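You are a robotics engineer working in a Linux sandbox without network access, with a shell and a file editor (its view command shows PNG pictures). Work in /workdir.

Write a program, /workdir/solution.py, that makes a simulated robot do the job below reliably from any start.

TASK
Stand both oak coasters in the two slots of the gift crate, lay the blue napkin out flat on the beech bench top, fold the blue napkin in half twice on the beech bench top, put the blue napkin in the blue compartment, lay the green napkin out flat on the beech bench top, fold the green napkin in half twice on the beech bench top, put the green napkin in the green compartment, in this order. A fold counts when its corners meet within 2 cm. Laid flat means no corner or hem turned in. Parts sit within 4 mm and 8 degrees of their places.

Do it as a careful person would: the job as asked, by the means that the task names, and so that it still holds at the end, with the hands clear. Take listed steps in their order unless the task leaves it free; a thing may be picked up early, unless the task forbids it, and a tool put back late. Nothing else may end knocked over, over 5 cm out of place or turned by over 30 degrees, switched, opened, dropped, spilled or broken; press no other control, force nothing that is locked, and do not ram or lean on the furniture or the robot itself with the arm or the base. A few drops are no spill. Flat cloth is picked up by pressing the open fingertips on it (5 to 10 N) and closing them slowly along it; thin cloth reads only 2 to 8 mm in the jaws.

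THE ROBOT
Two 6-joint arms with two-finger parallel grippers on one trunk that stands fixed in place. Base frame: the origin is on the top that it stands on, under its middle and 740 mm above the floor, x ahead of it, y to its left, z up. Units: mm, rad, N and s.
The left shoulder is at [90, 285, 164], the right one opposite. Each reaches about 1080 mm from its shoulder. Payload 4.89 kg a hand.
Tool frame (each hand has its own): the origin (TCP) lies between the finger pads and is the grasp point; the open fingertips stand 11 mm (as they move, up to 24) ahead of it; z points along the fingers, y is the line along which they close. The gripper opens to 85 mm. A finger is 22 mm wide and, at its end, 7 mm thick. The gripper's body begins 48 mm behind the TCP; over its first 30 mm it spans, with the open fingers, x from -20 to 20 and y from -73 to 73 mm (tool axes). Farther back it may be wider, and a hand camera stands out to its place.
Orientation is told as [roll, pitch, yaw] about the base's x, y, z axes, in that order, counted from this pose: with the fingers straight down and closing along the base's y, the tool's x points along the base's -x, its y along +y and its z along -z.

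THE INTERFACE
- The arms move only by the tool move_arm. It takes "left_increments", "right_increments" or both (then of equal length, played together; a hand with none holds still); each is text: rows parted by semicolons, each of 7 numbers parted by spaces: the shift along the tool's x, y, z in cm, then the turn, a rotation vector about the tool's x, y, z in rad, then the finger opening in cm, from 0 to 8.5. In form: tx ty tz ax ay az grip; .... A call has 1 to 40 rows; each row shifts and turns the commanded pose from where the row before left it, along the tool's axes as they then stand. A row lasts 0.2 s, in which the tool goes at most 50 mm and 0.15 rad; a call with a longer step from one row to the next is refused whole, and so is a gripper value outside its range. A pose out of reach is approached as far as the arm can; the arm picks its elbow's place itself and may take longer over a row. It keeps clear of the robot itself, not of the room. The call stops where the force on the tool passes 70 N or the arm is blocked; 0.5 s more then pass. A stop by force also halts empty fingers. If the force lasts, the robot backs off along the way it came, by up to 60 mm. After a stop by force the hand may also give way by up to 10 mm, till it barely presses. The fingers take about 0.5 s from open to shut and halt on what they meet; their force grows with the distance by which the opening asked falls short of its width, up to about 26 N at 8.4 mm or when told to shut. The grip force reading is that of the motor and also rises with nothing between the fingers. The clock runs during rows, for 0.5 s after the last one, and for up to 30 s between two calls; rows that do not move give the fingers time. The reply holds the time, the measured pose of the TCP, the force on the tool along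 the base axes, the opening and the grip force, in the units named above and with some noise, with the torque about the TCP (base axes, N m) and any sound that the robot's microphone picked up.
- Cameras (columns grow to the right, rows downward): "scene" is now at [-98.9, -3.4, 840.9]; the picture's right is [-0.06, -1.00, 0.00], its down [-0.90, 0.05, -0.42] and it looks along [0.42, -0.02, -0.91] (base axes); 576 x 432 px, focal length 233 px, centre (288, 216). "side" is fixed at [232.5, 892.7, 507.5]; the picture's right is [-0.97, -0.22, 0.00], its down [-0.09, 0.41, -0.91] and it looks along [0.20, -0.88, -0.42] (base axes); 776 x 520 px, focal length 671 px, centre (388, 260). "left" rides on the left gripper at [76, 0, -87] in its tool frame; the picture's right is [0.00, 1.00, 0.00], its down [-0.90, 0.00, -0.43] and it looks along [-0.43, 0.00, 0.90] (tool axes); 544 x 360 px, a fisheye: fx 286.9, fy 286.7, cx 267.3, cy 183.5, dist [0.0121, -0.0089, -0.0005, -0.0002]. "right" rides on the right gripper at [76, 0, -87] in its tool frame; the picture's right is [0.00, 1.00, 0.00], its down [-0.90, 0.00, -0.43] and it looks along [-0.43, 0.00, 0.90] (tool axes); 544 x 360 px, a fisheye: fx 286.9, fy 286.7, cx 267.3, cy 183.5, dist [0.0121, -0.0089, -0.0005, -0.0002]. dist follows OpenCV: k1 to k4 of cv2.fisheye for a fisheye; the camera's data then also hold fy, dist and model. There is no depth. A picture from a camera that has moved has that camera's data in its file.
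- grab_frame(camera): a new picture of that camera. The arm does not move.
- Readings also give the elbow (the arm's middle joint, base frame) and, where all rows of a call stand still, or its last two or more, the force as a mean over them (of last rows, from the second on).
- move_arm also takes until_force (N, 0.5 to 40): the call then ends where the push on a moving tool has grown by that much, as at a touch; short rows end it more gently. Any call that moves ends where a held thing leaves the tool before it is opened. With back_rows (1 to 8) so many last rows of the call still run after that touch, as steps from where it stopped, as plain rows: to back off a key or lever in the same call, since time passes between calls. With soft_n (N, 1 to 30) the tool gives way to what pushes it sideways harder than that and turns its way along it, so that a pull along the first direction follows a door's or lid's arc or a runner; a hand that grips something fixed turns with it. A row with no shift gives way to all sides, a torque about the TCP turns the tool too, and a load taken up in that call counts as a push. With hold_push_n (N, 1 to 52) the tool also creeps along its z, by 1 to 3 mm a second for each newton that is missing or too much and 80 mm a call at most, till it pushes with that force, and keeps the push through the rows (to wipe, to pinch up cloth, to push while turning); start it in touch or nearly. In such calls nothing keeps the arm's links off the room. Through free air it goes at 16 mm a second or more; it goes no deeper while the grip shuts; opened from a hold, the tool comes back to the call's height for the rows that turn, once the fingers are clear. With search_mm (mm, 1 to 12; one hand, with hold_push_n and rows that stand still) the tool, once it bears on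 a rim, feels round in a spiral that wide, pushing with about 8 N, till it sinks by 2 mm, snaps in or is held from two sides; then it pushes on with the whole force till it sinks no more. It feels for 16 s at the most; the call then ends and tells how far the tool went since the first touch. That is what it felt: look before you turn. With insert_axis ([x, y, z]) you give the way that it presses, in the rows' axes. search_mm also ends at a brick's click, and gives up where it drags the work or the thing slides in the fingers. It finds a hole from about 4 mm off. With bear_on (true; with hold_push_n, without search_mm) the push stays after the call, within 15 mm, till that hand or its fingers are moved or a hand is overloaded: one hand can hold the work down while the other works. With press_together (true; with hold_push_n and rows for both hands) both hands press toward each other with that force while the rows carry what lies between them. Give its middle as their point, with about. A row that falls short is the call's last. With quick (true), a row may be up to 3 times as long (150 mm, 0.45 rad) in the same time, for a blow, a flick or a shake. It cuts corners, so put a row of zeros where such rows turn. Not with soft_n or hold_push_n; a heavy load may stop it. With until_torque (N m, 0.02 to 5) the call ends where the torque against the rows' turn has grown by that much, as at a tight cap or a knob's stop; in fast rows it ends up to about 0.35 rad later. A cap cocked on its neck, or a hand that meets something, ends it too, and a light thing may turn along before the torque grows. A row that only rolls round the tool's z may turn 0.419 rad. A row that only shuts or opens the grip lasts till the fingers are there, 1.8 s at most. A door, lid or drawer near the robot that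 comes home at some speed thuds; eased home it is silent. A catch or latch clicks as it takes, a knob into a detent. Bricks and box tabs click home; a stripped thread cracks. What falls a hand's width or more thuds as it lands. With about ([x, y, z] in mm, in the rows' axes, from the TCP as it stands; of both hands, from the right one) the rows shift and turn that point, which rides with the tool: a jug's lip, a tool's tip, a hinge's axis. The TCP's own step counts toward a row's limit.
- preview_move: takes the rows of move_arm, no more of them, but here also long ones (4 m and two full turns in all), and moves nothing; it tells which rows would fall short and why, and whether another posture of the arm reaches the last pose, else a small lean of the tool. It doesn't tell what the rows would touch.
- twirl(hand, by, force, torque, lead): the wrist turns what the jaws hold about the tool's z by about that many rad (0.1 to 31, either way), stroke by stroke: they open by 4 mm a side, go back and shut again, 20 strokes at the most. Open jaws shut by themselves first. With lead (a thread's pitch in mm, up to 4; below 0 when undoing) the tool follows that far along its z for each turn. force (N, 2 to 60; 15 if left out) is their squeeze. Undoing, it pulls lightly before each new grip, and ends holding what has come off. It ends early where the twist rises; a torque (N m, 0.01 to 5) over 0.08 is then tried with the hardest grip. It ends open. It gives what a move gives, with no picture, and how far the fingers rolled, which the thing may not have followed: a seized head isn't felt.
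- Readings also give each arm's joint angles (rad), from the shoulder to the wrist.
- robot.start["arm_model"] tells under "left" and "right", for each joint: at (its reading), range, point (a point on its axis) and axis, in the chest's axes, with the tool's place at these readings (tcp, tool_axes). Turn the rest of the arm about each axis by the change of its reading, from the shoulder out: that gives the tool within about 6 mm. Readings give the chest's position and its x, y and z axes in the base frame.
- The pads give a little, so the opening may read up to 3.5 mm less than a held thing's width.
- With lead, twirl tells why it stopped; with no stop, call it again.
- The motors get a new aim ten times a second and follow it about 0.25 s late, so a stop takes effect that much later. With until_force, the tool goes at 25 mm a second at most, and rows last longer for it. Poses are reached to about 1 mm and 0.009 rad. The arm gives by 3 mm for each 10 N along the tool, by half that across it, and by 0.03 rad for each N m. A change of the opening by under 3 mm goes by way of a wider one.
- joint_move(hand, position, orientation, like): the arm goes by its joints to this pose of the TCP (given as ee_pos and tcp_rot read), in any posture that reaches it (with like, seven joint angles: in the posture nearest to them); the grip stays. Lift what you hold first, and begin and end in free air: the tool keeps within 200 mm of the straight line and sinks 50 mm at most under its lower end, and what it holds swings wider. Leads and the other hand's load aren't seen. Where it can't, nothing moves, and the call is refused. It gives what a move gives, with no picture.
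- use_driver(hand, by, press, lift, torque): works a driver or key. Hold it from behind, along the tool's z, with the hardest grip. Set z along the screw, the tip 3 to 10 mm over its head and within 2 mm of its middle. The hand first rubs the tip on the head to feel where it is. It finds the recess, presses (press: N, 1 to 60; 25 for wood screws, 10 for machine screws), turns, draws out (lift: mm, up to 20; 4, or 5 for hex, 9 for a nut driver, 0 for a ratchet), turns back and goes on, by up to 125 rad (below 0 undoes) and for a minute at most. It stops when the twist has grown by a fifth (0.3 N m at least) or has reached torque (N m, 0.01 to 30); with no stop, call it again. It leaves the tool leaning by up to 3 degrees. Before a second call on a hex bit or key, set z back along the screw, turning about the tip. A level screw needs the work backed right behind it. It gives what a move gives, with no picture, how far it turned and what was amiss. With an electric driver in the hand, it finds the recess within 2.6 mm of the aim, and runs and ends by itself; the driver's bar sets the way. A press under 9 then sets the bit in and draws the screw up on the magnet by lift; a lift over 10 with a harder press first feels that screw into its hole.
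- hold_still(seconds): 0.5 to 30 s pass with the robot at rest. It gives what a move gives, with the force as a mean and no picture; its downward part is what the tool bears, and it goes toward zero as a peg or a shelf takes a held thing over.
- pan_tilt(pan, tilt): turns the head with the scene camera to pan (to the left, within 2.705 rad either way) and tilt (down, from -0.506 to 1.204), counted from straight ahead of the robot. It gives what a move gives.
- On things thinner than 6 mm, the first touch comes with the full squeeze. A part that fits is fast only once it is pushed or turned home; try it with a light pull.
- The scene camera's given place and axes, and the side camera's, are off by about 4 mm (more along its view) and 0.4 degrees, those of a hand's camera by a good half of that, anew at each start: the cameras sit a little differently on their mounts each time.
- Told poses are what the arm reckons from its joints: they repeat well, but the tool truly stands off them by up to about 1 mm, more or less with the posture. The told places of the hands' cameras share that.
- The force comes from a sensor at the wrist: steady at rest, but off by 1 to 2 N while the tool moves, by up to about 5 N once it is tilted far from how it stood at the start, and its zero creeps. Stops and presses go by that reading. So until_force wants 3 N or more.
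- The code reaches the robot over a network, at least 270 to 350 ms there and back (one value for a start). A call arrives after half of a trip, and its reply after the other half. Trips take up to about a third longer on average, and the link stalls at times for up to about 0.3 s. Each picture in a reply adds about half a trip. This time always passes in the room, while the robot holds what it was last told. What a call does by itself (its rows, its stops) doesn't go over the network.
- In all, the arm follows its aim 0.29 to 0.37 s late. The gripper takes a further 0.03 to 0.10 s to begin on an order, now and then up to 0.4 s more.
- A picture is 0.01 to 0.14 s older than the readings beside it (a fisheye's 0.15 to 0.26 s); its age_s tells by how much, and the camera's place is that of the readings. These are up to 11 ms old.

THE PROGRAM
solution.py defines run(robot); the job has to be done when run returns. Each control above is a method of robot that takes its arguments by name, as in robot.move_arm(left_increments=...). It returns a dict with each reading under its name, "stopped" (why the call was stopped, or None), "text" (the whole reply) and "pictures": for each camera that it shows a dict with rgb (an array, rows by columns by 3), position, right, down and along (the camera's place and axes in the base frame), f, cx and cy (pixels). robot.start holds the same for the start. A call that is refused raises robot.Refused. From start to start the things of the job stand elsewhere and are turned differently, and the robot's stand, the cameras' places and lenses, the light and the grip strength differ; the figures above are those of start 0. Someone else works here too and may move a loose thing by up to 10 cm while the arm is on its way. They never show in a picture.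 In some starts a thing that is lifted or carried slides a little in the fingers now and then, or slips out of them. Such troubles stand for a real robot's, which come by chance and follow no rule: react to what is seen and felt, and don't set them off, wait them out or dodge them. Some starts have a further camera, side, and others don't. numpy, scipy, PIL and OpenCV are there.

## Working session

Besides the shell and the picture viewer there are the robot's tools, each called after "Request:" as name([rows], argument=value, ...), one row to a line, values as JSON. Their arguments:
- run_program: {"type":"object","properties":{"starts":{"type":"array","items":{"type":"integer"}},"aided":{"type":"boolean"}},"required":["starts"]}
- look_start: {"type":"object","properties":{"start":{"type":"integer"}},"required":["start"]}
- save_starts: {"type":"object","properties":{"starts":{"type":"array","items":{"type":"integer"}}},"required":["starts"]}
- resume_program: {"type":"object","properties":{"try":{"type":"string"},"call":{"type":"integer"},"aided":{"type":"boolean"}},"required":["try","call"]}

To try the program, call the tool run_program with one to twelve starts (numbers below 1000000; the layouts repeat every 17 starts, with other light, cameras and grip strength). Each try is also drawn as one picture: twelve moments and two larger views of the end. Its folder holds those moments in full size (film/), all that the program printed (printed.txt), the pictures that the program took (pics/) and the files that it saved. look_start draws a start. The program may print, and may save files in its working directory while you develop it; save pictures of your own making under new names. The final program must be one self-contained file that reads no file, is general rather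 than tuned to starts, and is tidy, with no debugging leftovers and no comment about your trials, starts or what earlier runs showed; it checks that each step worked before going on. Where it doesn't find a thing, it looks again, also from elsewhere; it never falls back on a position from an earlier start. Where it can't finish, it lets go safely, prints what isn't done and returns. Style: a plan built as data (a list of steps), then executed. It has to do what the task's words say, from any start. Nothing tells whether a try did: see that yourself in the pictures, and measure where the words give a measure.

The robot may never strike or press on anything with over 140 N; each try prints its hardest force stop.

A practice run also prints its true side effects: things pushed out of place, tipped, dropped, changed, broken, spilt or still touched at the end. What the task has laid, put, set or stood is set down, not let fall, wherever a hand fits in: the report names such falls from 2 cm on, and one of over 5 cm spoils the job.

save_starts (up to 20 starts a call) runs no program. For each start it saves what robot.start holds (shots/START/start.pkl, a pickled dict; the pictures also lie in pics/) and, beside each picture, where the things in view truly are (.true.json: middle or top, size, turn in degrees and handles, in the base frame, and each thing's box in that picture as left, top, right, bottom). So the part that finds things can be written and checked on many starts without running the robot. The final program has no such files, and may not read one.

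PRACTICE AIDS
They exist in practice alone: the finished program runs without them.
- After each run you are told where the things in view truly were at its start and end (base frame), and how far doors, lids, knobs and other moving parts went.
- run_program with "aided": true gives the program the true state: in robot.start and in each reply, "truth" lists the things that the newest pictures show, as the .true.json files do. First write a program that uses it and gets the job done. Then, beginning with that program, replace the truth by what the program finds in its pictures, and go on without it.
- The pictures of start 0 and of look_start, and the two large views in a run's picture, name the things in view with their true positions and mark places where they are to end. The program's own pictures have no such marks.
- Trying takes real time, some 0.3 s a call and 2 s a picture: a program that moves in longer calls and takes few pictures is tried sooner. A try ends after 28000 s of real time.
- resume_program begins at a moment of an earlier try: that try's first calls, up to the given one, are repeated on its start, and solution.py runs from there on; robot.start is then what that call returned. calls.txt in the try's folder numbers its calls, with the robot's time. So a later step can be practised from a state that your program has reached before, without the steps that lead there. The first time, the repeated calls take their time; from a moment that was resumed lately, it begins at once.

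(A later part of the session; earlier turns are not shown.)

```bash
cd /workdir; for s in 168 170 171 173 174 175 176 177 178 179; do echo "== $s"; grep -E "^T (regripped|tried|relaid|aloft|hanging|stowed|smoothed)|^TROUBLE" runs/061_start$s/log.txt | cut -c1-230; done; echo; echo 169; grep -vE "^T " runs/061_start169/log.txt | cut -c1-200 | head -80
```

```text
== 168
T regripped 43 [[362,70,15],[380,78,1],[352,85,1],[353,84,1]] gap 29 open 84.0 3.7
T tried [[359,67,15],[377,73,2],[351,82,1],[353,80,1]] gap 28 open 84.0 3.7
T aloft [[348,71,51],[341,75,31],[319,63,34],[332,74,43]] gap 35 open 84.0 3.7
T hanging [[642,-39,76],[636,-35,55],[610,-41,58],[627,-34,67]] gap 37 open 84.0 3.7
T stowed [[519,-36,21],[541,-35,12],[529,-31,7],[524,-29,8]] gap 24 open 84.0 29.6
T smoothed [[521,-33,20],[541,-35,12],[529,-31,7],[527,-30,9]] gap 22 open 84.0 77.0
== 170
T regripped 43 [[364,69,9],[367,71,10],[363,74,1],[367,73,8]] gap 10 open 84.0 7.7
T tried [[367,69,10],[370,70,10],[366,74,1],[370,73,8]] gap 11 open 84.0 4.5
T aloft [[348,68,50],[349,65,44],[336,58,32],[347,66,42]] gap 24 open 84.0 4.5
T hanging [[633,-71,76],[634,-75,70],[621,-81,58],[633,-74,67]] gap 24 open 84.0 4.5
T stowed [[524,-74,16],[527,-73,17],[534,-75,7],[529,-71,14]] gap 13 open 84.0 29.7
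T smoothed [[521,-71,13],[526,-72,16],[534,-75,7],[529,-70,14]] gap 15 open 84.0 76.3
T regripped 43 [[384,73,13],[381,77,1],[347,80,1],[351,78,1]] gap 40 open 10.1 84.0
T tried [[384,73,13],[380,77,1],[353,79,1],[356,77,2]] gap 34 open 9.4 84.0
T aloft [[364,69,14],[356,66,5],[338,74,57],[342,69,60]] gap 57 open 9.4 84.0
T hanging [[627,135,40],[617,132,31],[607,143,84],[609,137,87]] gap 57 open 9.4 84.0
T stowed [[521,143,21],[558,144,17],[501,158,7],[502,146,8]] gap 60 open 29.0 84.0
T smoothed [[550,145,19],[558,146,16],[502,158,7],[502,148,8]] gap 58 open 75.9 84.0
== 171
T regripped 43 [[364,-72,15],[368,-75,14],[357,-76,1],[356,-79,1]] gap 18 open 84.0 2.4
T tried [[367,-74,13],[370,-76,12],[357,-77,1],[356,-79,1]] gap 18 open 84.0 2.4
T relaid [[348,-83,15],[353,-86,14],[346,-82,1],[345,-85,1]] gap 15 open 84.0 53.1
T regripped 49 [[350,-86,13],[353,-89,12],[346,-85,1],[344,-88,1]] gap 14 open 84.0 2.4
T tried [[352,-87,13],[355,-90,13],[349,-86,1],[347,-89,1]] gap 14 open 84.0 2.4
T aloft [[327,-89,65],[326,-91,59],[316,-79,40],[316,-82,50]] gap 29 open 84.0 2.4
T hanging [[622,-208,83],[621,-210,77],[610,-197,58],[612,-201,68]] gap 30 open 84.0 2.4
T stowed [[515,-210,19],[517,-215,17],[528,-202,7],[520,-206,7]] gap 20 open 84.0 35.5
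T smoothed [[510,-214,18],[511,-217,16],[528,-202,7],[516,-208,7]] gap 24 open 84.0 76.0
T regripped 43 [[365,85,9],[363,85,7],[361,75,1],[353,66,4]] gap 23 open 7.7 84.0
T tried [[366,82,8],[364,81,6],[361,71,1],[352,62,4]] gap 25 open 3.5 84.0
T aloft [[341,78,45],[340,74,44],[318,62,34],[332,56,49]] gap 30 open 3.5 84.0
T hanging [[632,143,70],[630,139,69],[609,127,59],[622,122,73]] gap 30 open 3.5 84.0
T stowed [[529,140,16],[527,138,15],[531,132,7],[516,119,12]] gap 25 open 29.6 84.0
T smoothed [[525,144,12],[523,141,11],[531,132,7],[515,118,10]] gap 28 open 76.8 84.0
== 173
T regripped 43 [[364,-72,2],[375,-75,3],[352,-78,1],[352,-74,2]] gap 23 open 84.3 7.6
T tried [[369,-70,2],[381,-73,4],[358,-76,1],[357,-72,2]] gap 24 open 84.3 2.8
T relaid [[357,-72,2],[368,-75,6],[347,-78,1],[346,-75,2]] gap 22 open 84.3 53.5
T regripped 49 [[353,-80,2],[365,-83,4],[342,-85,1],[342,-82,2]] gap 23 open 84.3 3.1
T tried [[357,-80,2],[368,-84,5],[346,-85,1],[346,-81,2]] gap 22 open 84.3 2.8
T aloft [[327,-66,39],[325,-72,36],[303,-75,36],[316,-70,50]] gap 26 open 84.3 2.8
T hanging [[618,-290,58],[615,-295,55],[600,-298,55],[606,-294,70]] gap 20 open 84.3 2.8
T stowed [[517,-290,30],[537,-298,21],[537,-305,7],[526,-300,8]] gap 34 open 84.3 34.7
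T smoothed [[549,-297,13],[541,-307,16],[537,-305,7],[525,-303,8]] gap 25 open 84.3 75.9
TROUBLE lay the green napkin out flat the left hand lost its hold
== 174
T regripped 43 [[347,-70,18],[352,-66,9],[374,-41,1],[366,-64,4]] gap 43 open 84.8 7.7
T tried [[345,-71,15],[351,-66,11],[377,-42,1],[369,-65,5]] gap 45 open 84.8 2.9
T relaid [[333,-73,15],[339,-68,11],[370,-42,1],[361,-65,5]] gap 50 open 84.8 52.8
T regripped 49 [[337,-71,18],[344,-66,11],[373,-38,1],[365,-63,6]] gap 52 open 84.8 2.9
T tried [[338,-71,21],[347,-65,11],[375,-38,1],[366,-63,5]] gap 53 open 84.8 2.9
T aloft [[344,-67,69],[331,-61,46],[321,-30,10],[331,-56,39]] gap 73 open 84.8 2.9
T hanging [[632,-196,88],[620,-188,64],[611,-156,28],[620,-182,57]] gap 75 open 84.8 2.9
T stowed [[508,-201,19],[525,-199,9],[559,-166,22],[534,-195,10]] gap 62 open 84.8 35.2
T smoothed [[514,-202,18],[530,-198,11],[559,-167,21],[535,-194,11]] gap 57 open 84.8 76.5
== 175
T regripped 43 [[372,-64,3],[380,-61,7],[372,-59,1],[379,-45,2]] gap 20 open 84.4 2.3
T tried [[375,-62,4],[383,-59,8],[377,-57,1],[383,-43,2]] gap 21 open 84.4 2.3
T relaid [[363,-64,3],[374,-61,11],[371,-59,1],[375,-46,2]] gap 22 open 84.4 52.8
T regripped 49 [[365,-65,2],[376,-62,10],[372,-61,1],[377,-47,2]] gap 22 open 84.4 4.2
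T tried [[368,-64,3],[379,-61,11],[375,-59,1],[380,-45,2]] gap 22 open 84.4 2.7
T aloft [[329,-64,46],[339,-63,34],[314,-57,26],[332,-48,28]] gap 27 open 84.4 2.7
T hanging [[622,-132,64],[633,-131,53],[610,-126,44],[625,-116,47]] gap 25 open 84.4 2.7
T stowed [[534,-135,9],[544,-130,19],[549,-129,8],[547,-116,10]] gap 23 open 84.4 35.0
T smoothed [[531,-140,8],[541,-134,16],[549,-129,8],[546,-118,10]] gap 27 open 84.4 76.0
== 176
T regripped 43 [[353,-87,13],[355,-85,14],[365,-79,1],[363,-76,8]] gap 19 open 84.0 3.1
T tried [[355,-88,12],[357,-86,13],[366,-79,1],[364,-76,8]] gap 18 open 84.0 2.7
T relaid [[344,-89,12],[346,-87,13],[359,-78,1],[355,-75,8]] gap 22 open 84.0 53.5
T regripped 49 [[345,-89,11],[348,-90,13],[359,-82,1],[356,-78,8]] gap 19 open 84.0 3.1
T tried [[348,-90,12],[350,-90,13],[362,-82,1],[358,-79,8]] gap 20 open 84.0 2.7
T aloft [[335,-85,56],[337,-83,53],[315,-70,29],[326,-67,35]] gap 37 open 84.0 2.7
T hanging [[625,-204,75],[627,-203,72],[607,-189,48],[618,-185,53]] gap 36 open 84.0 2.7
T stowed [[516,-209,18],[520,-211,17],[542,-194,7],[538,-189,16]] gap 32 open 84.0 35.7
T smoothed [[515,-211,18],[520,-210,17],[542,-194,7],[538,-189,16]] gap 34 open 84.0 76.4
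== 177
T regripped 43 [[367,74,13],[385,72,7],[364,72,1],[365,72,1]] gap 22 open 84.0 8.5
T tried [[365,73,13],[383,71,9],[364,72,1],[365,72,2]] gap 21 open 84.0 4.0
T aloft [[364,74,61],[366,66,41],[334,64,44],[344,68,46]] gap 36 open 84.0 4.0
T hanging [[650,-75,85],[652,-84,65],[617,-84,67],[629,-81,70]] gap 39 open 84.0 4.0
T stowed [[518,-75,21],[536,-81,22],[528,-82,7],[528,-80,7]] gap 19 open 84.0 28.8
T smoothed [[517,-75,17],[535,-78,14],[525,-79,7],[526,-78,7]] gap 18 open 84.0 76.0
== 178
T regripped 43 [[367,-85,14],[377,-83,3],[367,-79,1],[367,-75,7]] gap 15 open 85.1 3.7
T tried [[365,-84,15],[378,-83,2],[367,-79,1],[367,-75,7]] gap 18 open 85.1 3.7
T aloft [[354,-82,55],[339,-75,37],[322,-73,43],[345,-70,47]] gap 35 open 85.1 3.7
T hanging [[637,-301,81],[623,-295,62],[611,-293,68],[628,-290,74]] gap 30 open 85.1 3.7
T stowed [[521,-302,16],[537,-297,7],[527,-298,7],[523,-297,12]] gap 19 open 85.1 29.2
T smoothed [[519,-304,17],[532,-300,7],[527,-298,7],[521,-299,12]] gap 17 open 85.1 75.8
T regripped 43 [[379,79,6],[377,81,1],[367,71,1],[367,75,2]] gap 15 open 8.1 84.4
T tried [[381,79,8],[378,81,1],[370,72,1],[369,75,2]] gap 15 open 8.1 84.4
T aloft [[376,64,45],[329,55,1],[309,58,24],[328,55,1]] gap 70 open 8.1 84.4
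T hanging [[644,38,68],[668,-46,1],[608,27,48],[553,-56,38]] gap 134 open 8.1 84.4
T stowed [[527,51,11],[606,-15,1],[548,36,12],[594,-102,12]] gap 167 open 29.2 84.4
T smoothed [[525,56,7],[608,-12,1],[548,36,13],[590,-102,7]] gap 171 open 76.2 84.4
== 179
T regripped 43 [[377,-73,10],[378,-75,10],[368,-78,1],[371,-81,2]] gap 14 open 84.0 3.8
T tried [[377,-74,11],[378,-75,10],[369,-79,1],[371,-81,1]] gap 14 open 84.0 3.5
T aloft [[349,-74,43],[349,-74,42],[325,-65,34],[340,-69,37]] gap 27 open 84.0 3.5
T hanging [[629,-193,67],[629,-194,66],[604,-184,58],[620,-188,61]] gap 28 open 84.0 3.5
T stowed [[527,-193,18],[527,-196,18],[530,-192,7],[529,-196,8]] gap 12 open 84.0 29.0
T smoothed [[524,-195,15],[527,-197,15],[531,-192,7],[530,-196,8]] gap 11 open 84.0 75.9
T regripped 43 [[368,46,10],[376,51,17],[383,46,1],[379,44,6]] gap 18 open 6.3 84.0
T tried [[368,48,10],[377,51,16],[384,45,1],[380,43,6]] gap 19 open 5.9 84.0
T aloft [[353,54,52],[362,56,44],[321,53,22],[354,47,32]] gap 47 open 3.5 84.0
T hanging [[636,127,75],[645,130,67],[604,126,46],[637,122,55]] gap 46 open 3.5 84.0
T stowed [[519,129,15],[528,131,23],[544,137,9],[537,121,17]] gap 27 open 29.0 84.0
T smoothed [[518,133,14],[527,135,21],[545,137,9],[537,122,17]] gap 28 open 76.3 84.0

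169
ACT find the crate t 0.0 call 0
spot [ 474.9 -119.8] -0.004498424901766662 1.3938367366790771
gains left [1.03, 1.0, 0.96]
crate [ 478.1 -122.5] -0.4 deg, scores 1.37 0.74 true [([475.0, -125.0, 18.0], 0.0, 0)]
crate [ 474.2 -129.6] -0.5 deg, scores 1.37 0.78 true [([475.0, -125.0, 18.0], 0.0, 0)]
camera error [-2.  -3.6]
DONE find the crate t 13.5 call 5
crate [ 476.2 -126.6] -0.5 deg, scores 1.37 0.79 true [([475.0, -125.0, 18.0], 0.0, 0)]
slots t 16.1  TRUE [([509.0,346.0,53.0],-32.0,0),([539.0,394.0,53.0],-32.0,0)]
ACT stand a coaster in the right slot t 16.1 call 7
edge [542.1 388.6] -32.1 deg, score 0.61 true [([509.0, 346.0, 53.0], -32.0, 0), ([539.0, 394.0, 53.0], -32.0, 0)]
edge [541.9 392.7] -32.5 deg, score 0.69 true [([509.0, 346.0, 53.0], -32.0, 0), ([539.0, 394.0, 53.0], -32.0, 0)]
grasp t 29.5 L [542, 392, 96] o10.0 f[0, 0, 1] TRUE [([509.0,346.0,53.0],-32.0,0),([539.0,394.0,53.0],-32.0,0)]
crate [ 476.6 -126. ] -0.3 deg, scores 1.38 0.60 true [([475.0, -125.0, 18.0], 0.0, 0)]
lowered [-1.  0.] to 10.2 t 43.9 L [496, -139, 130] o10.0 f[0, 0, 1] TRUE [([509.0,346.0,53.0],-32.0,0),([481.0,-138.0,91.0],0.0,17)]
lowered [-1.  -1.3] to 10.3 t 48.0 L [497, -140, 130] o10.0 f[0, 0, 0] TRUE [([509.0,346.0,53.0],-32.0,0),([481.0,-139.0,91.0],0.0,17)]
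lowered [-1.   1.3] to 10.6 t 52.1 L [497, -137, 130] o10.0 f[0, 0, 0] TRUE [([509.0,346.0,53.0],-32.0,0),([481.0,-136.0,91.0],0.0,18)]
lowered [-1.  -2.6] to 10.3 t 56.4 L [496, -141, 130] o10.0 f[0, 0, 1] TRUE [([509.0,346.0,53.0],-32.0,0),([481.0,-140.0,91.0],0.0,17)]
lowered [-1.   2.6] to 10.1 t 60.5 L [496, -136, 130] o10.0 f[0, 0, 1] TRUE [([509.0,346.0,53.0],-32.0,0),([481.0,-135.0,91.0],0.0,17)]
floor t 68.7 L [477, -18, 102] o10.0 f[0, 0, 1] TRUE [([509.0,346.0,53.0],-32.0,0),([474.0,-18.0,52.0],0.0,1)]
grasp t 72.8 L [476, -18, 94] o10.0 f[0, 0, 0] TRUE [([509.0,346.0,53.0],-32.0,0),([475.0,-17.0,51.0],0.0,0)]
crate [ 476.9 -126. ] -0.5 deg, scores 1.39 0.64 true [([475.0, -125.0, 18.0], 0.0, 0)]
lowered [-1.  0.] to 6.6 t 85.6 L [497, -138, 127] o10.0 f[0, 0, 0] TRUE [([509.0,346.0,53.0],-32.0,0),([476.0,-137.0,68.0],0.0,18)]
lowered [-4.  0.] to 7.2 t 90.2 L [494, -139, 127] o10.0 f[0, -1, 0] TRUE [([509.0,346.0,53.0],-32.0,0),([473.0,-138.0,68.0],0.0,18)]
lowered [2. 0.] to 5.9 t 94.8 L [499, -138, 126] o10.0 f[0, 0, 0] TRUE [([509.0,346.0,53.0],-32.0,0),([478.0,-137.0,68.0],0.0,19)]
lowered [-7.  0.] to 6.3 t 99.4 L [491, -138, 126] o10.0 f[0, 0, 0] TRUE [([509.0,346.0,53.0],-32.0,0),([468.0,-137.0,69.0],0.0,21)]
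lowered [5. 0.] to 3.8 t 104.2 L [498, -139, 125] o10.0 f[0, 0, 0] TRUE [([509.0,346.0,53.0],-32.0,0),([478.0,-138.0,67.0],0.0,19)]
STOP stopped in row 7 (left hand): the held thing left the tool; the commanded pose is now the measured one
TROUBLE stand a coaster in the right slot the left hand lost its hold
crate [ 476.4 -126. ] -0.4 deg, scores 1.11 0.79 true [([475.0, -125.0, 18.0], 0.0, 0)]
slots t 118.1  TRUE [([509.0,346.0,53.0],-32.0,0),([483.0,-22.0,11.0],10.0,90)]
ACT stand a coaster in the right slot t 118.1 call 65
edge [512.9 342.4] -32.3 deg, score 0.56 true [([509.0, 346.0, 53.0], -32.0, 0), ([483.0, -22.0, 11.0], 10.0, 90)]
edge [511.8 345.3] -32.8 deg, score 0.66 true [([509.0, 346.0, 53.0], -32.0, 0), ([483.0, -22.0, 11.0], 10.0, 90)]
grasp t 132.2 L [511, 345, 95] o10.0 f[1, 0, 1] TRUE [([509.0,346.0,53.0],-32.0,1),([483.0,-22.0,11.0],10.0,90)]
crate [ 476.7 -125.9] -0.2 deg, scores 1.10 0.58 true [([475.0, -125.0, 18.0], 0.0, 0)]
lowered [-1.  0.] to -30.6 t 149.4 L [475, -138, 93] o10.0 f[0, 0, 2] TRUE [([473.0,-138.0,51.0],0.0,0),([483.0,-22.0,11.0],10.0,90)]
crate [ 476.3 -126.2] -0.4 deg, scores 1.11 0.71 true [([475.0, -125.0, 18.0], 0.0, 0)]
slots t 156.5  TRUE [([473.0,-138.0,51.0],0.0,0),([483.0,-22.0,11.0],10.0,90)]
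DONE stand a coaster in the right slot t 156.5 call 84
crate [ 476.3 -126.2] -0.4 deg, scores 1.11 0.71 true [([475.0, -125.0, 18.0], 0.0, 0)]
slots t 159.1  TRUE [([473.0,-138.0,51.0],0.0,0),([483.0,-22.0,11.0],10.0,90)]
ACT stand a coaster in the left slot t 159.1 call 86
edge [507.3 334.1] -32.4 deg, score 0.15 true [([473.0, -138.0, 51.0], 0.0, 0), ([483.0, -22.0, 11.0], 10.0, 90)]
edge [498.3 287.9] -32.4 deg, score 0.11 true [([473.0, -138.0, 51.0], 0.0, 0), ([483.0, -22.0, 11.0], 10.0, 90)]
edge [472.9 312.1] -32.3 deg, score 0.10 true [([473.0, -138.0, 51.0], 0.0, 0), ([483.0, -22.0, 11.0], 10.0, 90)]
edge [529.3 392.5] -32.5 deg, score 0.18 true [([473.0, -138.0, 51.0], 0.0, 0), ([483.0, -22.0, 11.0], 10.0, 90)]
edge [276.  156.6] -12.9 deg, score 0.07 true [([473.0, -138.0, 51.0], 0.0, 0), ([483.0, -22.0, 11.0], 10.0, 90)]
TROUBLE stand a coaster in the left slot no upright coaster is to be seen outside the crate
crate [ 476.1 -126.5] -0.4 deg, scores 1.11 0.70 true [([475.0, -125.0, 18.0], 0.0, 0)]
slots t 185.0  TRUE [([473.0,-138.0,51.0],0.0,0),([483.0,-22.0,11.0],10.0,90)]
ACT stand a coaster in the left slot t 185.0 call 99
edge [507.3 333.8] -32.6 deg, score 0.16 true [([473.0, -138.0, 51.0], 0.0, 0), ([483.0, -22.0, 11.0], 10.0, 90)]
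edge [498.2 288.2] -32.2 deg, score 0.11 true [([473.0, -138.0, 51.0], 0.0, 0), ([483.0, -22.0, 11.0], 10.0, 90)]
edge [472.7 311.8] -32.3 deg, score 0.11 true [([473.0, -138.0, 51.0], 0.0, 0), ([483.0, -22.0, 11.0], 10.0, 90)]
edge [529.3 392.4] -32.5 deg, score 0.17 true [([473.0, -138.0, 51.0], 0.0, 0), ([483.0, -22.0, 11.0], 10.0, 90)]
edge [275.5 156.3] -12.7 deg, score 0.08 true [([473.0, -138.0, 51.0], 0.0, 0), ([483.0, -22.0, 11.0], 10.0, 90)]
TROUBLE stand a coaster in the left slot no upright coaster is to be seen outside the crate
crate [ 476.2 -126. ] -0.4 deg, scores 1.10 0.72 true [([475.0, -125.0, 18.0], 0.0, 0)]
slots t 211.0  TRUE [([473.0,-138.0,51.0],0.0,0),([483.0,-22.0,11.0],10.0,90)]
ACT stand a coaster in the left slot t 211.0 call 112
edge [506.9 334. ] -32.3 deg, score 0.16 true [([473.0, -138.0, 51.0], 0.0, 0), ([483.0, -22.0, 11.0], 10.0, 90)]
edge [628.2  16.1] -26.1 deg, score 0.12 true [([473.0, -138.0, 51.0], 0.0, 0), ([483.0, -22.0, 11.0], 10.0, 90)]
edge [472.2 312.5] -32.5 deg, score 0.10 true [([473.0, -138.0, 51.0], 0.0, 0), ([483.0, -22.0, 11.0], 10.0, 90)]
edge [529.2 392.2] -32.6 deg, score 0.18 true [([473.0, -138.0, 51.0], 0.0, 0), ([483.0, -22.0, 11.0], 10.0, 90)]
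edge [275.4 156.6] -12.8 deg, score 0.08 true [([473.0, -138.0, 51.0], 0.0, 0), ([483.0, -22.0, 11.0], 10.0, 90)]
TROUBLE stand a coaster in the left slot no upright coaster is to be seen outside the crate
crate [ 476.1 -126.2] -0.4 deg, scores 1.11 0.71 true [([475.0, -125.0, 18.0], 0.0, 0)]
slots t 236.8  TRUE [([473.0,-138.0,51.0],0.0,0),([483.0,-22.0,11.0],10.0,90)]
ACT stand a coaster in the left slot t 236.8 call 125
edge [506.6 333.7] -32.5 deg, score 0.15 true [([473.0, -138.0, 51.0], 0.0, 0), ([483.0, -22.0, 11.0], 10.0, 90)]
edge [629.6  15.1] -26.1 deg, score 0.12 true [([473.0, -138.0, 51.0], 0.0, 0), ([483.0, -22.0, 11.0], 10.0, 90)]
edge [472.1 312.3] -32.6 deg, score 0.12 true [([473.0, -138.0, 51.0], 0.0, 0), ([483.0, -22.0, 11.0], 10.0, 90)]
edge [529.6 391.9] -32.6 deg, score 0.17 true [([473.0, -138.0, 51.0], 0.0, 0), ([483.0, -22.0, 11.0], 10.0, 90)]
edge [275.3 156.3] -12.7 deg, score 0.08 true [([473.0, -138.0, 51.0], 0.0, 0), ([483.0, -22.0, 11.0], 10.0, 90)]
TROUBLE stand a coaster in the left slot no upright coaster is to be seen outside the crate
crate [ 476.3 -126.5] -0.4 deg, scores 1.11 0.71 true [([475.0, -125.0, 18.0], 0.0, 0)]
slots t 262.4  TRUE [([473.0,-138.0,51.0],0.0,0),([483.0,-22.0,11.0],10.0,90)]
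ACT stand a coaster in the left slot t 262.4 call 138
edge [506.6 333.8] -32.3 deg, score 0.16 true [([473.0, -138.0, 51.0], 0.0, 0), ([483.0, -22.0, 11.0], 10.0, 90)]
```

```bash
cd /workdir; cat src/coasters.py; cat src/plan.py
```

```text
from bench import *  #src
# ---------------------------------------------------------------- the coasters

GRASP_Z, CARRY_Z = COASTER_TOP - 2, 225.0
COASTER_HOLD = 5.5  # the least opening that tells of a coaster in the jaws
FOOT = 88.0  # how far the held coaster's bottom edge lies ahead of the TCP, unless it has slid in the fingers
# The way into a slot, one corner first: the bottom edge's shift along the slot, its height over the rim, and its tilt.
WAY_IN = [(-5, 5, 0.3), (-0.5, -5, 0.1), (0, -12, 0), (0, -36, 0)]


class Coasters:
    """Takes the coasters from their holder and stands them in the slots, with the left hand."""

    def __init__(self, bench):
        self.bench, self.arms = bench, bench.arms
        self.edge_colour = None
        self.taken_from = None  # where the coaster in the hand stood

    def stands_in(self, slot):
        """Whether a coaster hides the pale block at the far end of a slot."""
        self.bench.look_at_crate()
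        say(self.arms, "slots", "oak coaster", [])  #dev
        return self.bench.crate_colour(np.arange(52.0, 66.0), slot + np.arange(-3.0, 4.0))[0] < -0.45

    def look_for(self, guess, reach, turns):
        view = self.bench.look("left")
        offs = (log_colours(view) - self.edge_colour) / [0.35, 0.075, 0.2]
        likeness = np.exp(-0.5 * (offs ** 2).sum(-1)).astype(np.float32)
        view.blank(likeness, self.bench.crate, CRATE + 6, [0, RIM_TOP])
        view.blank(likeness, self.bench.crate, (52, 24), [RIM_TOP, COASTER_TOP + 4])
        edge = find_edge(view, likeness, guess, reach, turns)
        log("edge", edge.middle, "%.1f deg, score %.2f" % (np.degrees(edge.yaw), edge.score), "true", truth(self.arms, "oak coaster"))  #dev
        return edge if edge.score > 0.3 else None

    def look_closely(self, edge):
        """Follows a coaster until a look from just above finds it where it is expected."""
        for _ in range(4):
            yaw = nearest_angle(edge.yaw, 0, np.pi)
            place = np.minimum(edge.middle + 22 * heading(yaw), [665, np.inf])
            self.arms.route({"left": Pose([*place, 165], turned(yaw), 60)})
            guess = Place(edge.middle, yaw)
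            edge = self.look_for(guess, 16, degrees_within(15, 5)) or self.look_for(guess, 120, degrees_within(45, 5))
            if edge is None or length(edge.middle - guess.middle) < 12:
                return edge
        return None

    def find(self):
        """A coaster that stands outside the crate."""
        y = self.bench.crate.middle[1]
        for spot in ((500, y + 450), (480, y + 300), (380, y + 400), (500, y + 550), (330, y + 100)):
            self.arms.route({"left": Pose([spot[0] + 20, spot[1] - 20, 300], turned(0, 0.3), OPEN)})
            edge = self.look_for(Place(spot, 0), 200, degrees_within(90, 6))
            edge = edge and self.look_closely(edge)
            if edge:
                return edge
        raise Trouble("no upright coaster is to be seen outside the crate")

    def pick(self, grasp):
        """Lowers the open fingers round a coaster, shuts them and lifts it; tells whether it came along."""
        arms = self.arms
        if arms.move({"left": grasp}, step=5, until_force=6):
            raise Trouble("a finger met something beside the coaster")
        arms.move({"left": grasp.but(grip=0)})
        say(arms, "grasp", "oak coaster", ["left"])  #dev
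        if not COASTER_HOLD < arms.opening("left") < 14:
            raise Trouble("the fingers did not shut on a coaster")
        arms.move({"left": grasp.but(z=125, grip=0)}, step=8)
        if arms.opening("left") < COASTER_HOLD:
            return False
        arms.holding["left"] = COASTER_HOLD
        arms.route({"left": grasp.but(z=CARRY_Z, grip=0)}, step=30)
        return True

    def take(self):
        edge = self.taken_from = self.find()
        grasp = Pose([*edge.middle, GRASP_Z], turned(edge.yaw), 36)
        self.arms.route({"left": grasp.but(z=135)})
        if not self.pick(grasp):
            raise Trouble("the coaster slipped out of the fingers")
        self.bench.obstacles.append((edge, (58, 30)))

    def lower_into(self, slot, offset, alongs):
        """Feels for a slot with a corner of the held coaster, rights it there and lets go once it is seated."""
        arms, clear = self.arms, 40.0

        def at(shift, along, height, tilt):
            axes = turned(slot.yaw, tilt)
            return {"left": Pose(np.r_[slot.at(shift + [along, 0]), RIM_TOP + height] - FOOT * axes[:, 2], axes, 0)}

        arms.route(at(np.zeros(2), -5, arms.aim["left"].pos[2] - FOOT - RIM_TOP, 0.3))
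        for aside in offset + 1.3 * np.array([0, -1, 1, -2, 2]):
            for along in alongs:
                shift = np.array([along, aside])
                arms.move(at(shift, -5, clear, 0.3), step=20)
                arms.move(*[at(shift, *point) for point in WAY_IN], step=4, turn=0.05, until_force=6)
                reached = arms.aim["left"].pos[2] + FOOT * arms.aim["left"].axes[2, 2] - RIM_TOP
                say(arms, "lowered %s to %.1f" % (shift, reached), "oak coaster", ["left"])  #dev
                if reached < -9:
                    self.let_go()
                    return True
                clear = max(reached + 5, 18)
                arms.move(*[at(shift, *point) for point in [*WAY_IN[::-1], (-5, clear, 0.3)] if point[1] > reached], step=10)
                if reached > 8:
                    break
            else:
                break
        arms.route({"left": arms.aim["left"].but(z=CARRY_Z, axes=turned(slot.yaw))})
        return False

    def grip_anew(self):
        """Stands the held coaster on a compartment's floor and takes it again, as it may have slid in the fingers."""
        arms, floor = self.arms, self.bench.compartment("green")
        standing = Pose([*floor.middle, FLOOR_TOP + FOOT], turned(floor.yaw), 0)
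        arms.route({"left": standing.but(z=CARRY_Z)}, {"left": standing.but(by=35 * UP)})
        arms.move({"left": standing.but(by=-4 * UP)}, step=4, until_force=4)
        say(arms, "floor", "oak coaster", ["left"])  #dev
        arms.holding.clear()
        for gap in (15, 30, 30):
            arms.move({"left": arms.aim["left"].but(grip=gap)})
            if self.pick(standing.but(grip=gap)):
                return
        raise Trouble("the coaster keeps slipping out of the fingers")

    def let_go(self):
        self.arms.holding.clear()
        self.taken_from, loose = None, self.arms.aim["left"].but(grip=17)
        self.arms.move({"left": loose})
        self.arms.move({"left": loose.but(z=145)}, step=12)
        self.arms.route({"left": loose.but(z=CARRY_Z, grip=OPEN)})

    def put_back(self):
        """Returns a coaster that is still in the hand to its holder."""
        if self.taken_from and self.arms.holding:
            over = Pose([*self.taken_from.middle, CARRY_Z], turned(self.taken_from.yaw), 0)
            self.arms.route({"left": self.arms.aim["left"].but(z=CARRY_Z)}, {"left": over}, {"left": over.but(z=155)})
            self.arms.move({"left": over.but(z=GRASP_Z - 6)}, step=4, until_force=6)
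            self.let_go()
        self.taken_from = None

    def stand(self, slot):
        middle_wall = self.bench.crate_colour(np.arange(-80.0, 80.0), np.arange(-2.0, 3.0))
        if self.edge_colour is None:
            self.edge_colour = middle_wall + [0.14, -0.07, 0.12]
        self.take()
        for attempt, offset in enumerate((0, 0, 0.65, -0.4)):
            if attempt:
                self.grip_anew()
            if VAR.get("regrip") and not attempt: self.grip_anew()  #dev
            crate = self.bench.look_at_crate()
            if self.lower_into(Place(crate.at([0, slot]), crate.yaw), offset, (-1, -4, 2, -7, 5) if attempt else (-1,)):
                return
        raise Trouble("the coaster does not go into its slot")
from coasters import *  #src
from napkin import *  #src
# ---------------------------------------------------------------- the plan

PATIENCE = 1500.0  # seconds after which no further attempt is begun

# act is repeated until done tells so, at most tries times. Should ready no longer hold, the plan goes back by so many steps.
Step = namedtuple("Step", "text act done tries ready back", defaults=[lambda: True, 0])


def make_plan(bench, coasters, moves):
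    plan = [Step("find the crate", bench.check_camera, lambda: bench.camera_checked, 3)]
    for name, slot in (("right", -SLOT_Y), ("left", SLOT_Y)):
        plan.append(Step(f"stand a coaster in the {name} slot",
                         partial(coasters.stand, slot), partial(coasters.stands_in, slot), 5))
    plan.append(Step("look the bench over", bench.note_backgrounds, lambda: len(bench.backdrops) == len(HANDS), 3))
    for colour in ("blue", "green"):
        napkin, name = Napkin(moves, colour), f"the {colour} napkin"
        plan += [Step(f"lay {name} out flat", napkin.open_up, napkin.is_flat, 30),
                 Step(f"fold {name} in half", napkin.fold_once, napkin.is_halved, 8, napkin.is_flat, 1),
                 Step(f"fold {name} in half again", napkin.fold_again, napkin.is_quartered, 10, napkin.is_halved, 2),
                 Step(f"put {name} in its compartment", napkin.stow, napkin.is_stowed, 6, napkin.is_quartered, 3)]
    return plan


def let_go(arms, coasters, moves):
    """Sets down whatever is still held and takes both hands aside."""
    for _ in range(3):
        try:
            coasters.put_back()
            moves.set_down()
            return arms.park()
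        except (Trouble, arms.robot.Refused) as trouble:
            print("While letting go:", trouble)
            log("LETGO", trouble)  #dev


def run(robot):
    arms = Arms(robot)
    bench = Bench(arms)
    coasters, moves = Coasters(bench), ClothMoves(bench)
    plan = make_plan(bench, coasters, moves)
    index, tries_left = 0, [step.tries for step in plan]
    index = dev_start(arms, bench, plan)  #dev
    while index < len(plan):
        step = plan[index]
        try:
            if step.done():
                log("DONE", step.text, "t", arms.reply["t"], "call", CALLS[0])  #dev
                index += 1
            elif tries_left[index] <= 0 or arms.reply["t"] > PATIENCE:
                break
            elif not step.ready():
                log("BACK from", step.text, "call", CALLS[0])  #dev
                index -= step.back
            else:
                log("ACT", step.text, "t", arms.reply["t"], "call", CALLS[0])  #dev
                step.act()
                tries_left[index] -= 1
        except (Trouble, robot.Refused) as trouble:
            print(f"Trouble at '{step.text}': {trouble}")  #final
            log("TROUBLE", step.text, trouble)  #dev
            let_go(arms, coasters, moves)
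            tries_left[index] -= 1
            if tries_left[index] < 0:
                break
    let_go(arms, coasters, moves)
    print("Not done: " + "; ".join(step.text for step in plan[index:]) if index < len(plan) else "All done.")
    log("END", index, "t", arms.reply["t"])  #dev
```

```bash
cd /workdir; cat tools/story.sh; for s in 168 170 171 172 173 174 175 176 177 178 179; do echo "== $s"; grep -E "^(ACT|DONE|BACK|TROUBLE|STOP)" runs/061_start$s/log.txt | sed -e 's/ call [0-9]*//' -e 's/ the / /g' -e 's/napkin//' | awk '{printf "%s | ", $0}' | sed -e 's/ACT lay \(blue\|green\)  out flat t/f/g' -e 's/ACT fold \(blue\|green\)  in half again t/F2/g' -e 's/ACT fold \(blue\|green\)  in half t/F1/g' -e 's/ACT put \(blue\|green\)  in its compartment t/ST/g' -e 's/DONE lay \(blue\|green\)  out flat t/FLAT/g' -e 's/DONE fold \(blue\|green\)  in half again t/QUART/g' -e 's/DONE fold \(blue\|green\)  in half t/HALF/g' -e 's/DONE put \(blue\|green\)  in its compartment t/STOWED/g' -e 's/.*DONE look bench over t/start/' ; echo; done
```

```text
#!/bin/bash
r=$1; shift
for s in "$@"; do echo "=== $s"; grep -E "^(T |stroke1|reopened|TROUBLE|behind|BACK|DONE|CRASH|halved\?|quartered\?|STOP|tip |hems \[\(|SMOOTH|STROKE)" /workdir/runs/${r}_start$s/log.txt | grep -v "held thing left" | sed -E 's/^tip .*/S/; s/^hems .*/H/; s/^SMOOTH.*/m/; s/^STROKE.*/k/; s/^(stroke1|reopened) .*TRUE \[\((\[\[.*\]\]).*/\1 \2/; s/ open [0-9. ]+$//; s/ call.*//; s/the (blue|green) napkin//; s/  +/ /g' | grep -v "^DONE \(find\|stand\|fold\)" | grep -v "^${SKIP:-zzz}" | uniq | awk '{ if (length($0)==1) printf "%s",$0; else print }' | cut -c1-120; done
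== 168
start 139.2 | f 143.9 | f 210.4 | f 252.7 | f 284.8 | f 317.1 | f 358.0 | f 389.9 | f 422.3 | f 462.6 | FLAT 495.1 | F1 495.1 | HALF 526.4 | F2 526.4 | STOP stopped in row 3 (right hand): held thing left tool; commanded pose is now measured one | STOP stopped in row 3 (left hand): held thing left tool; commanded pose is now measured one | QUART 585.9 | ST 588.6 | STOWED 644.5 | f 648.2 | f 716.3 | f 755.4 | f 787.6 | f 806.1 | f 837.8 | 
== 170
start 111.6 | f 116.0 | f 180.9 | f 220.0 | FLAT 251.3 | F1 251.3 | HALF 280.3 | F2 280.3 | QUART 339.4 | ST 341.9 | STOWED 395.6 | f 399.1 | f 461.7 | f 500.3 | f 531.4 | FLAT 562.1 | F1 562.1 | HALF 591.3 | F2 591.3 | QUART 651.0 | ST 653.5 | STOP stopped in row 3 (left hand): held thing left tool; commanded pose is now measured one | STOWED 707.1 | 
== 171
start 113.0 | f 117.8 | f 185.3 | f 227.4 | FLAT 259.4 | F1 259.4 | HALF 291.7 | F2 291.7 | STOP stopped in row 3 (right hand): held thing left tool; commanded pose is now measured one | QUART 352.9 | ST 355.6 | STOWED 431.6 | f 435.3 | f 527.9 | f 567.7 | f 599.7 | FLAT 631.3 | F1 631.3 | HALF 662.3 | F2 662.3 | QUART 722.9 | ST 725.6 | STOWED 780.2 | 
== 172
start 114.1 | f 118.7 | f 187.5 | f 228.8 | f 260.5 | FLAT 292.3 | F1 292.3 | HALF 324.4 | F2 324.4 | BACK from fold blue  in half again | f 384.4 | TROUBLE lay blue  out flat napkin does not come open as it hangs | f 449.6 | TROUBLE lay blue  out flat napkin does not come open as it hangs | f 515.2 | f 583.5 | f 622.5 | f 655.4 | FLAT 687.2 | F1 687.2 | HALF 717.5 | F2 717.5 | STOP stopped in row 16 (right hand): force on tool passed its limit at 70 N (the readings are from after stop); commanded pose is now measured one | STOP stopped in row 15 (right hand): force on tool passed its limit at 70 N (the readings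 are from after stop); commanded pose is now measured one | TROUBLE fold blue  in half again lower layer did not come along | BACK from fold blue  in half again | f 760.2 | f 830.8 | 
== 173
start 158.4 | f 162.9 | f 231.9 | f 273.1 | f 304.6 | FLAT 320.8 | F1 320.8 | HALF 352.1 | F2 352.1 | QUART 411.6 | ST 414.4 | STOWED 491.0 | f 494.6 | STOP stopped in row 5 (left hand): held thing left tool; commanded pose is now measured one | TROUBLE lay green  out flat left hand lost its hold | f 537.9 | f 609.3 | f 650.6 | f 717.8 | f 759.0 | f 790.3 | f 822.3 | 
== 174
start 141.3 | f 143.7 | f 217.5 | f 260.5 | FLAT 293.3 | F1 293.3 | HALF 325.1 | F2 325.1 | QUART 387.0 | ST 389.7 | STOWED 467.4 | f 471.1 | f 538.6 | f 579.5 | f 611.8 | f 630.5 | FLAT 663.4 | F1 663.4 | BACK from fold green  in half | f 694.8 | f 767.9 | f 808.5 | 
== 175
start 114.4 | f 119.4 | f 189.4 | f 233.3 | FLAT 266.7 | F1 266.7 | HALF 299.3 | F2 299.3 | STOP stopped in row 3 (left hand): held thing left tool; commanded pose is now measured one | STOP stopped in row 3 (left hand): held thing left tool; commanded pose is now measured one | QUART 362.4 | ST 365.1 | STOP stopped in row 4 (right hand): held thing left tool; commanded pose is now measured one | STOWED 442.9 | f 446.6 | f 519.5 | f 592.9 | f 636.3 | f 676.5 | f 716.4 | f 786.2 | f 826.4 | 
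== 176
start 119.1 | f 121.5 | f 193.6 | f 236.1 | f 277.7 | f 310.5 | f 328.3 | f 360.8 | f 403.0 | FLAT 435.9 | F1 435.9 | HALF 468.5 | F2 468.5 | QUART 530.9 | ST 533.6 | STOWED 610.6 | f 614.4 | f 682.9 | f 720.8 | f 761.1 | FLAT 793.8 | F1 793.8 | HALF 826.7 | F2 826.7 | STOP stopped in row 3 (left hand): held thing left tool; commanded pose is now measured one | QUART 888.7 | 
== 177
start 154.9 | f 159.4 | f 225.0 | f 266.4 | f 298.6 | f 317.0 | FLAT 350.0 | F1 350.0 | BACK from fold blue  in half | f 382.2 | f 452.5 | f 493.8 | f 525.1 | f 556.9 | f 595.2 | FLAT 627.9 | F1 627.9 | HALF 658.4 | F2 658.4 | STOP stopped in row 3 (right hand): held thing left tool; commanded pose is now measured one | STOP stopped in row 3 (left hand): held thing left tool; commanded pose is now measured one | QUART 720.0 | ST 722.6 | STOWED 778.8 | f 782.5 | 
== 178
start 113.5 | f 118.2 | f 190.0 | f 232.4 | f 264.9 | f 283.8 | FLAT 317.0 | F1 317.0 | HALF 349.6 | F2 349.6 | STOP stopped in row 3 (left hand): held thing left tool; commanded pose is now measured one | STOP stopped in row 4 (left hand): held thing left tool; commanded pose is now measured one | QUART 411.5 | ST 414.4 | STOWED 472.2 | f 475.9 | f 539.5 | f 579.5 | f 611.6 | FLAT 630.9 | F1 630.9 | HALF 661.8 | F2 661.8 | STOP stopped in row 3 (right hand): held thing left tool; commanded pose is now measured one | QUART 723.3 | ST 726.4 | BACK from put green  in its compartment | f 794.0 | 
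== 179
start 122.3 | f 127.0 | f 196.2 | f 239.2 | FLAT 272.1 | F1 272.1 | HALF 304.8 | F2 304.8 | QUART 365.0 | ST 367.6 | STOWED 423.9 | f 427.6 | f 492.3 | f 532.4 | f 565.1 | f 582.2 | FLAT 612.5 | F1 612.5 | HALF 643.2 | F2 643.2 | STOP stopped in row 3 (left hand): held thing left tool; commanded pose is now measured one | QUART 704.6 | ST 707.3 | STOP stopped in row 4 (left hand): held thing left tool; commanded pose is now measured one | STOWED 763.6 | 
```

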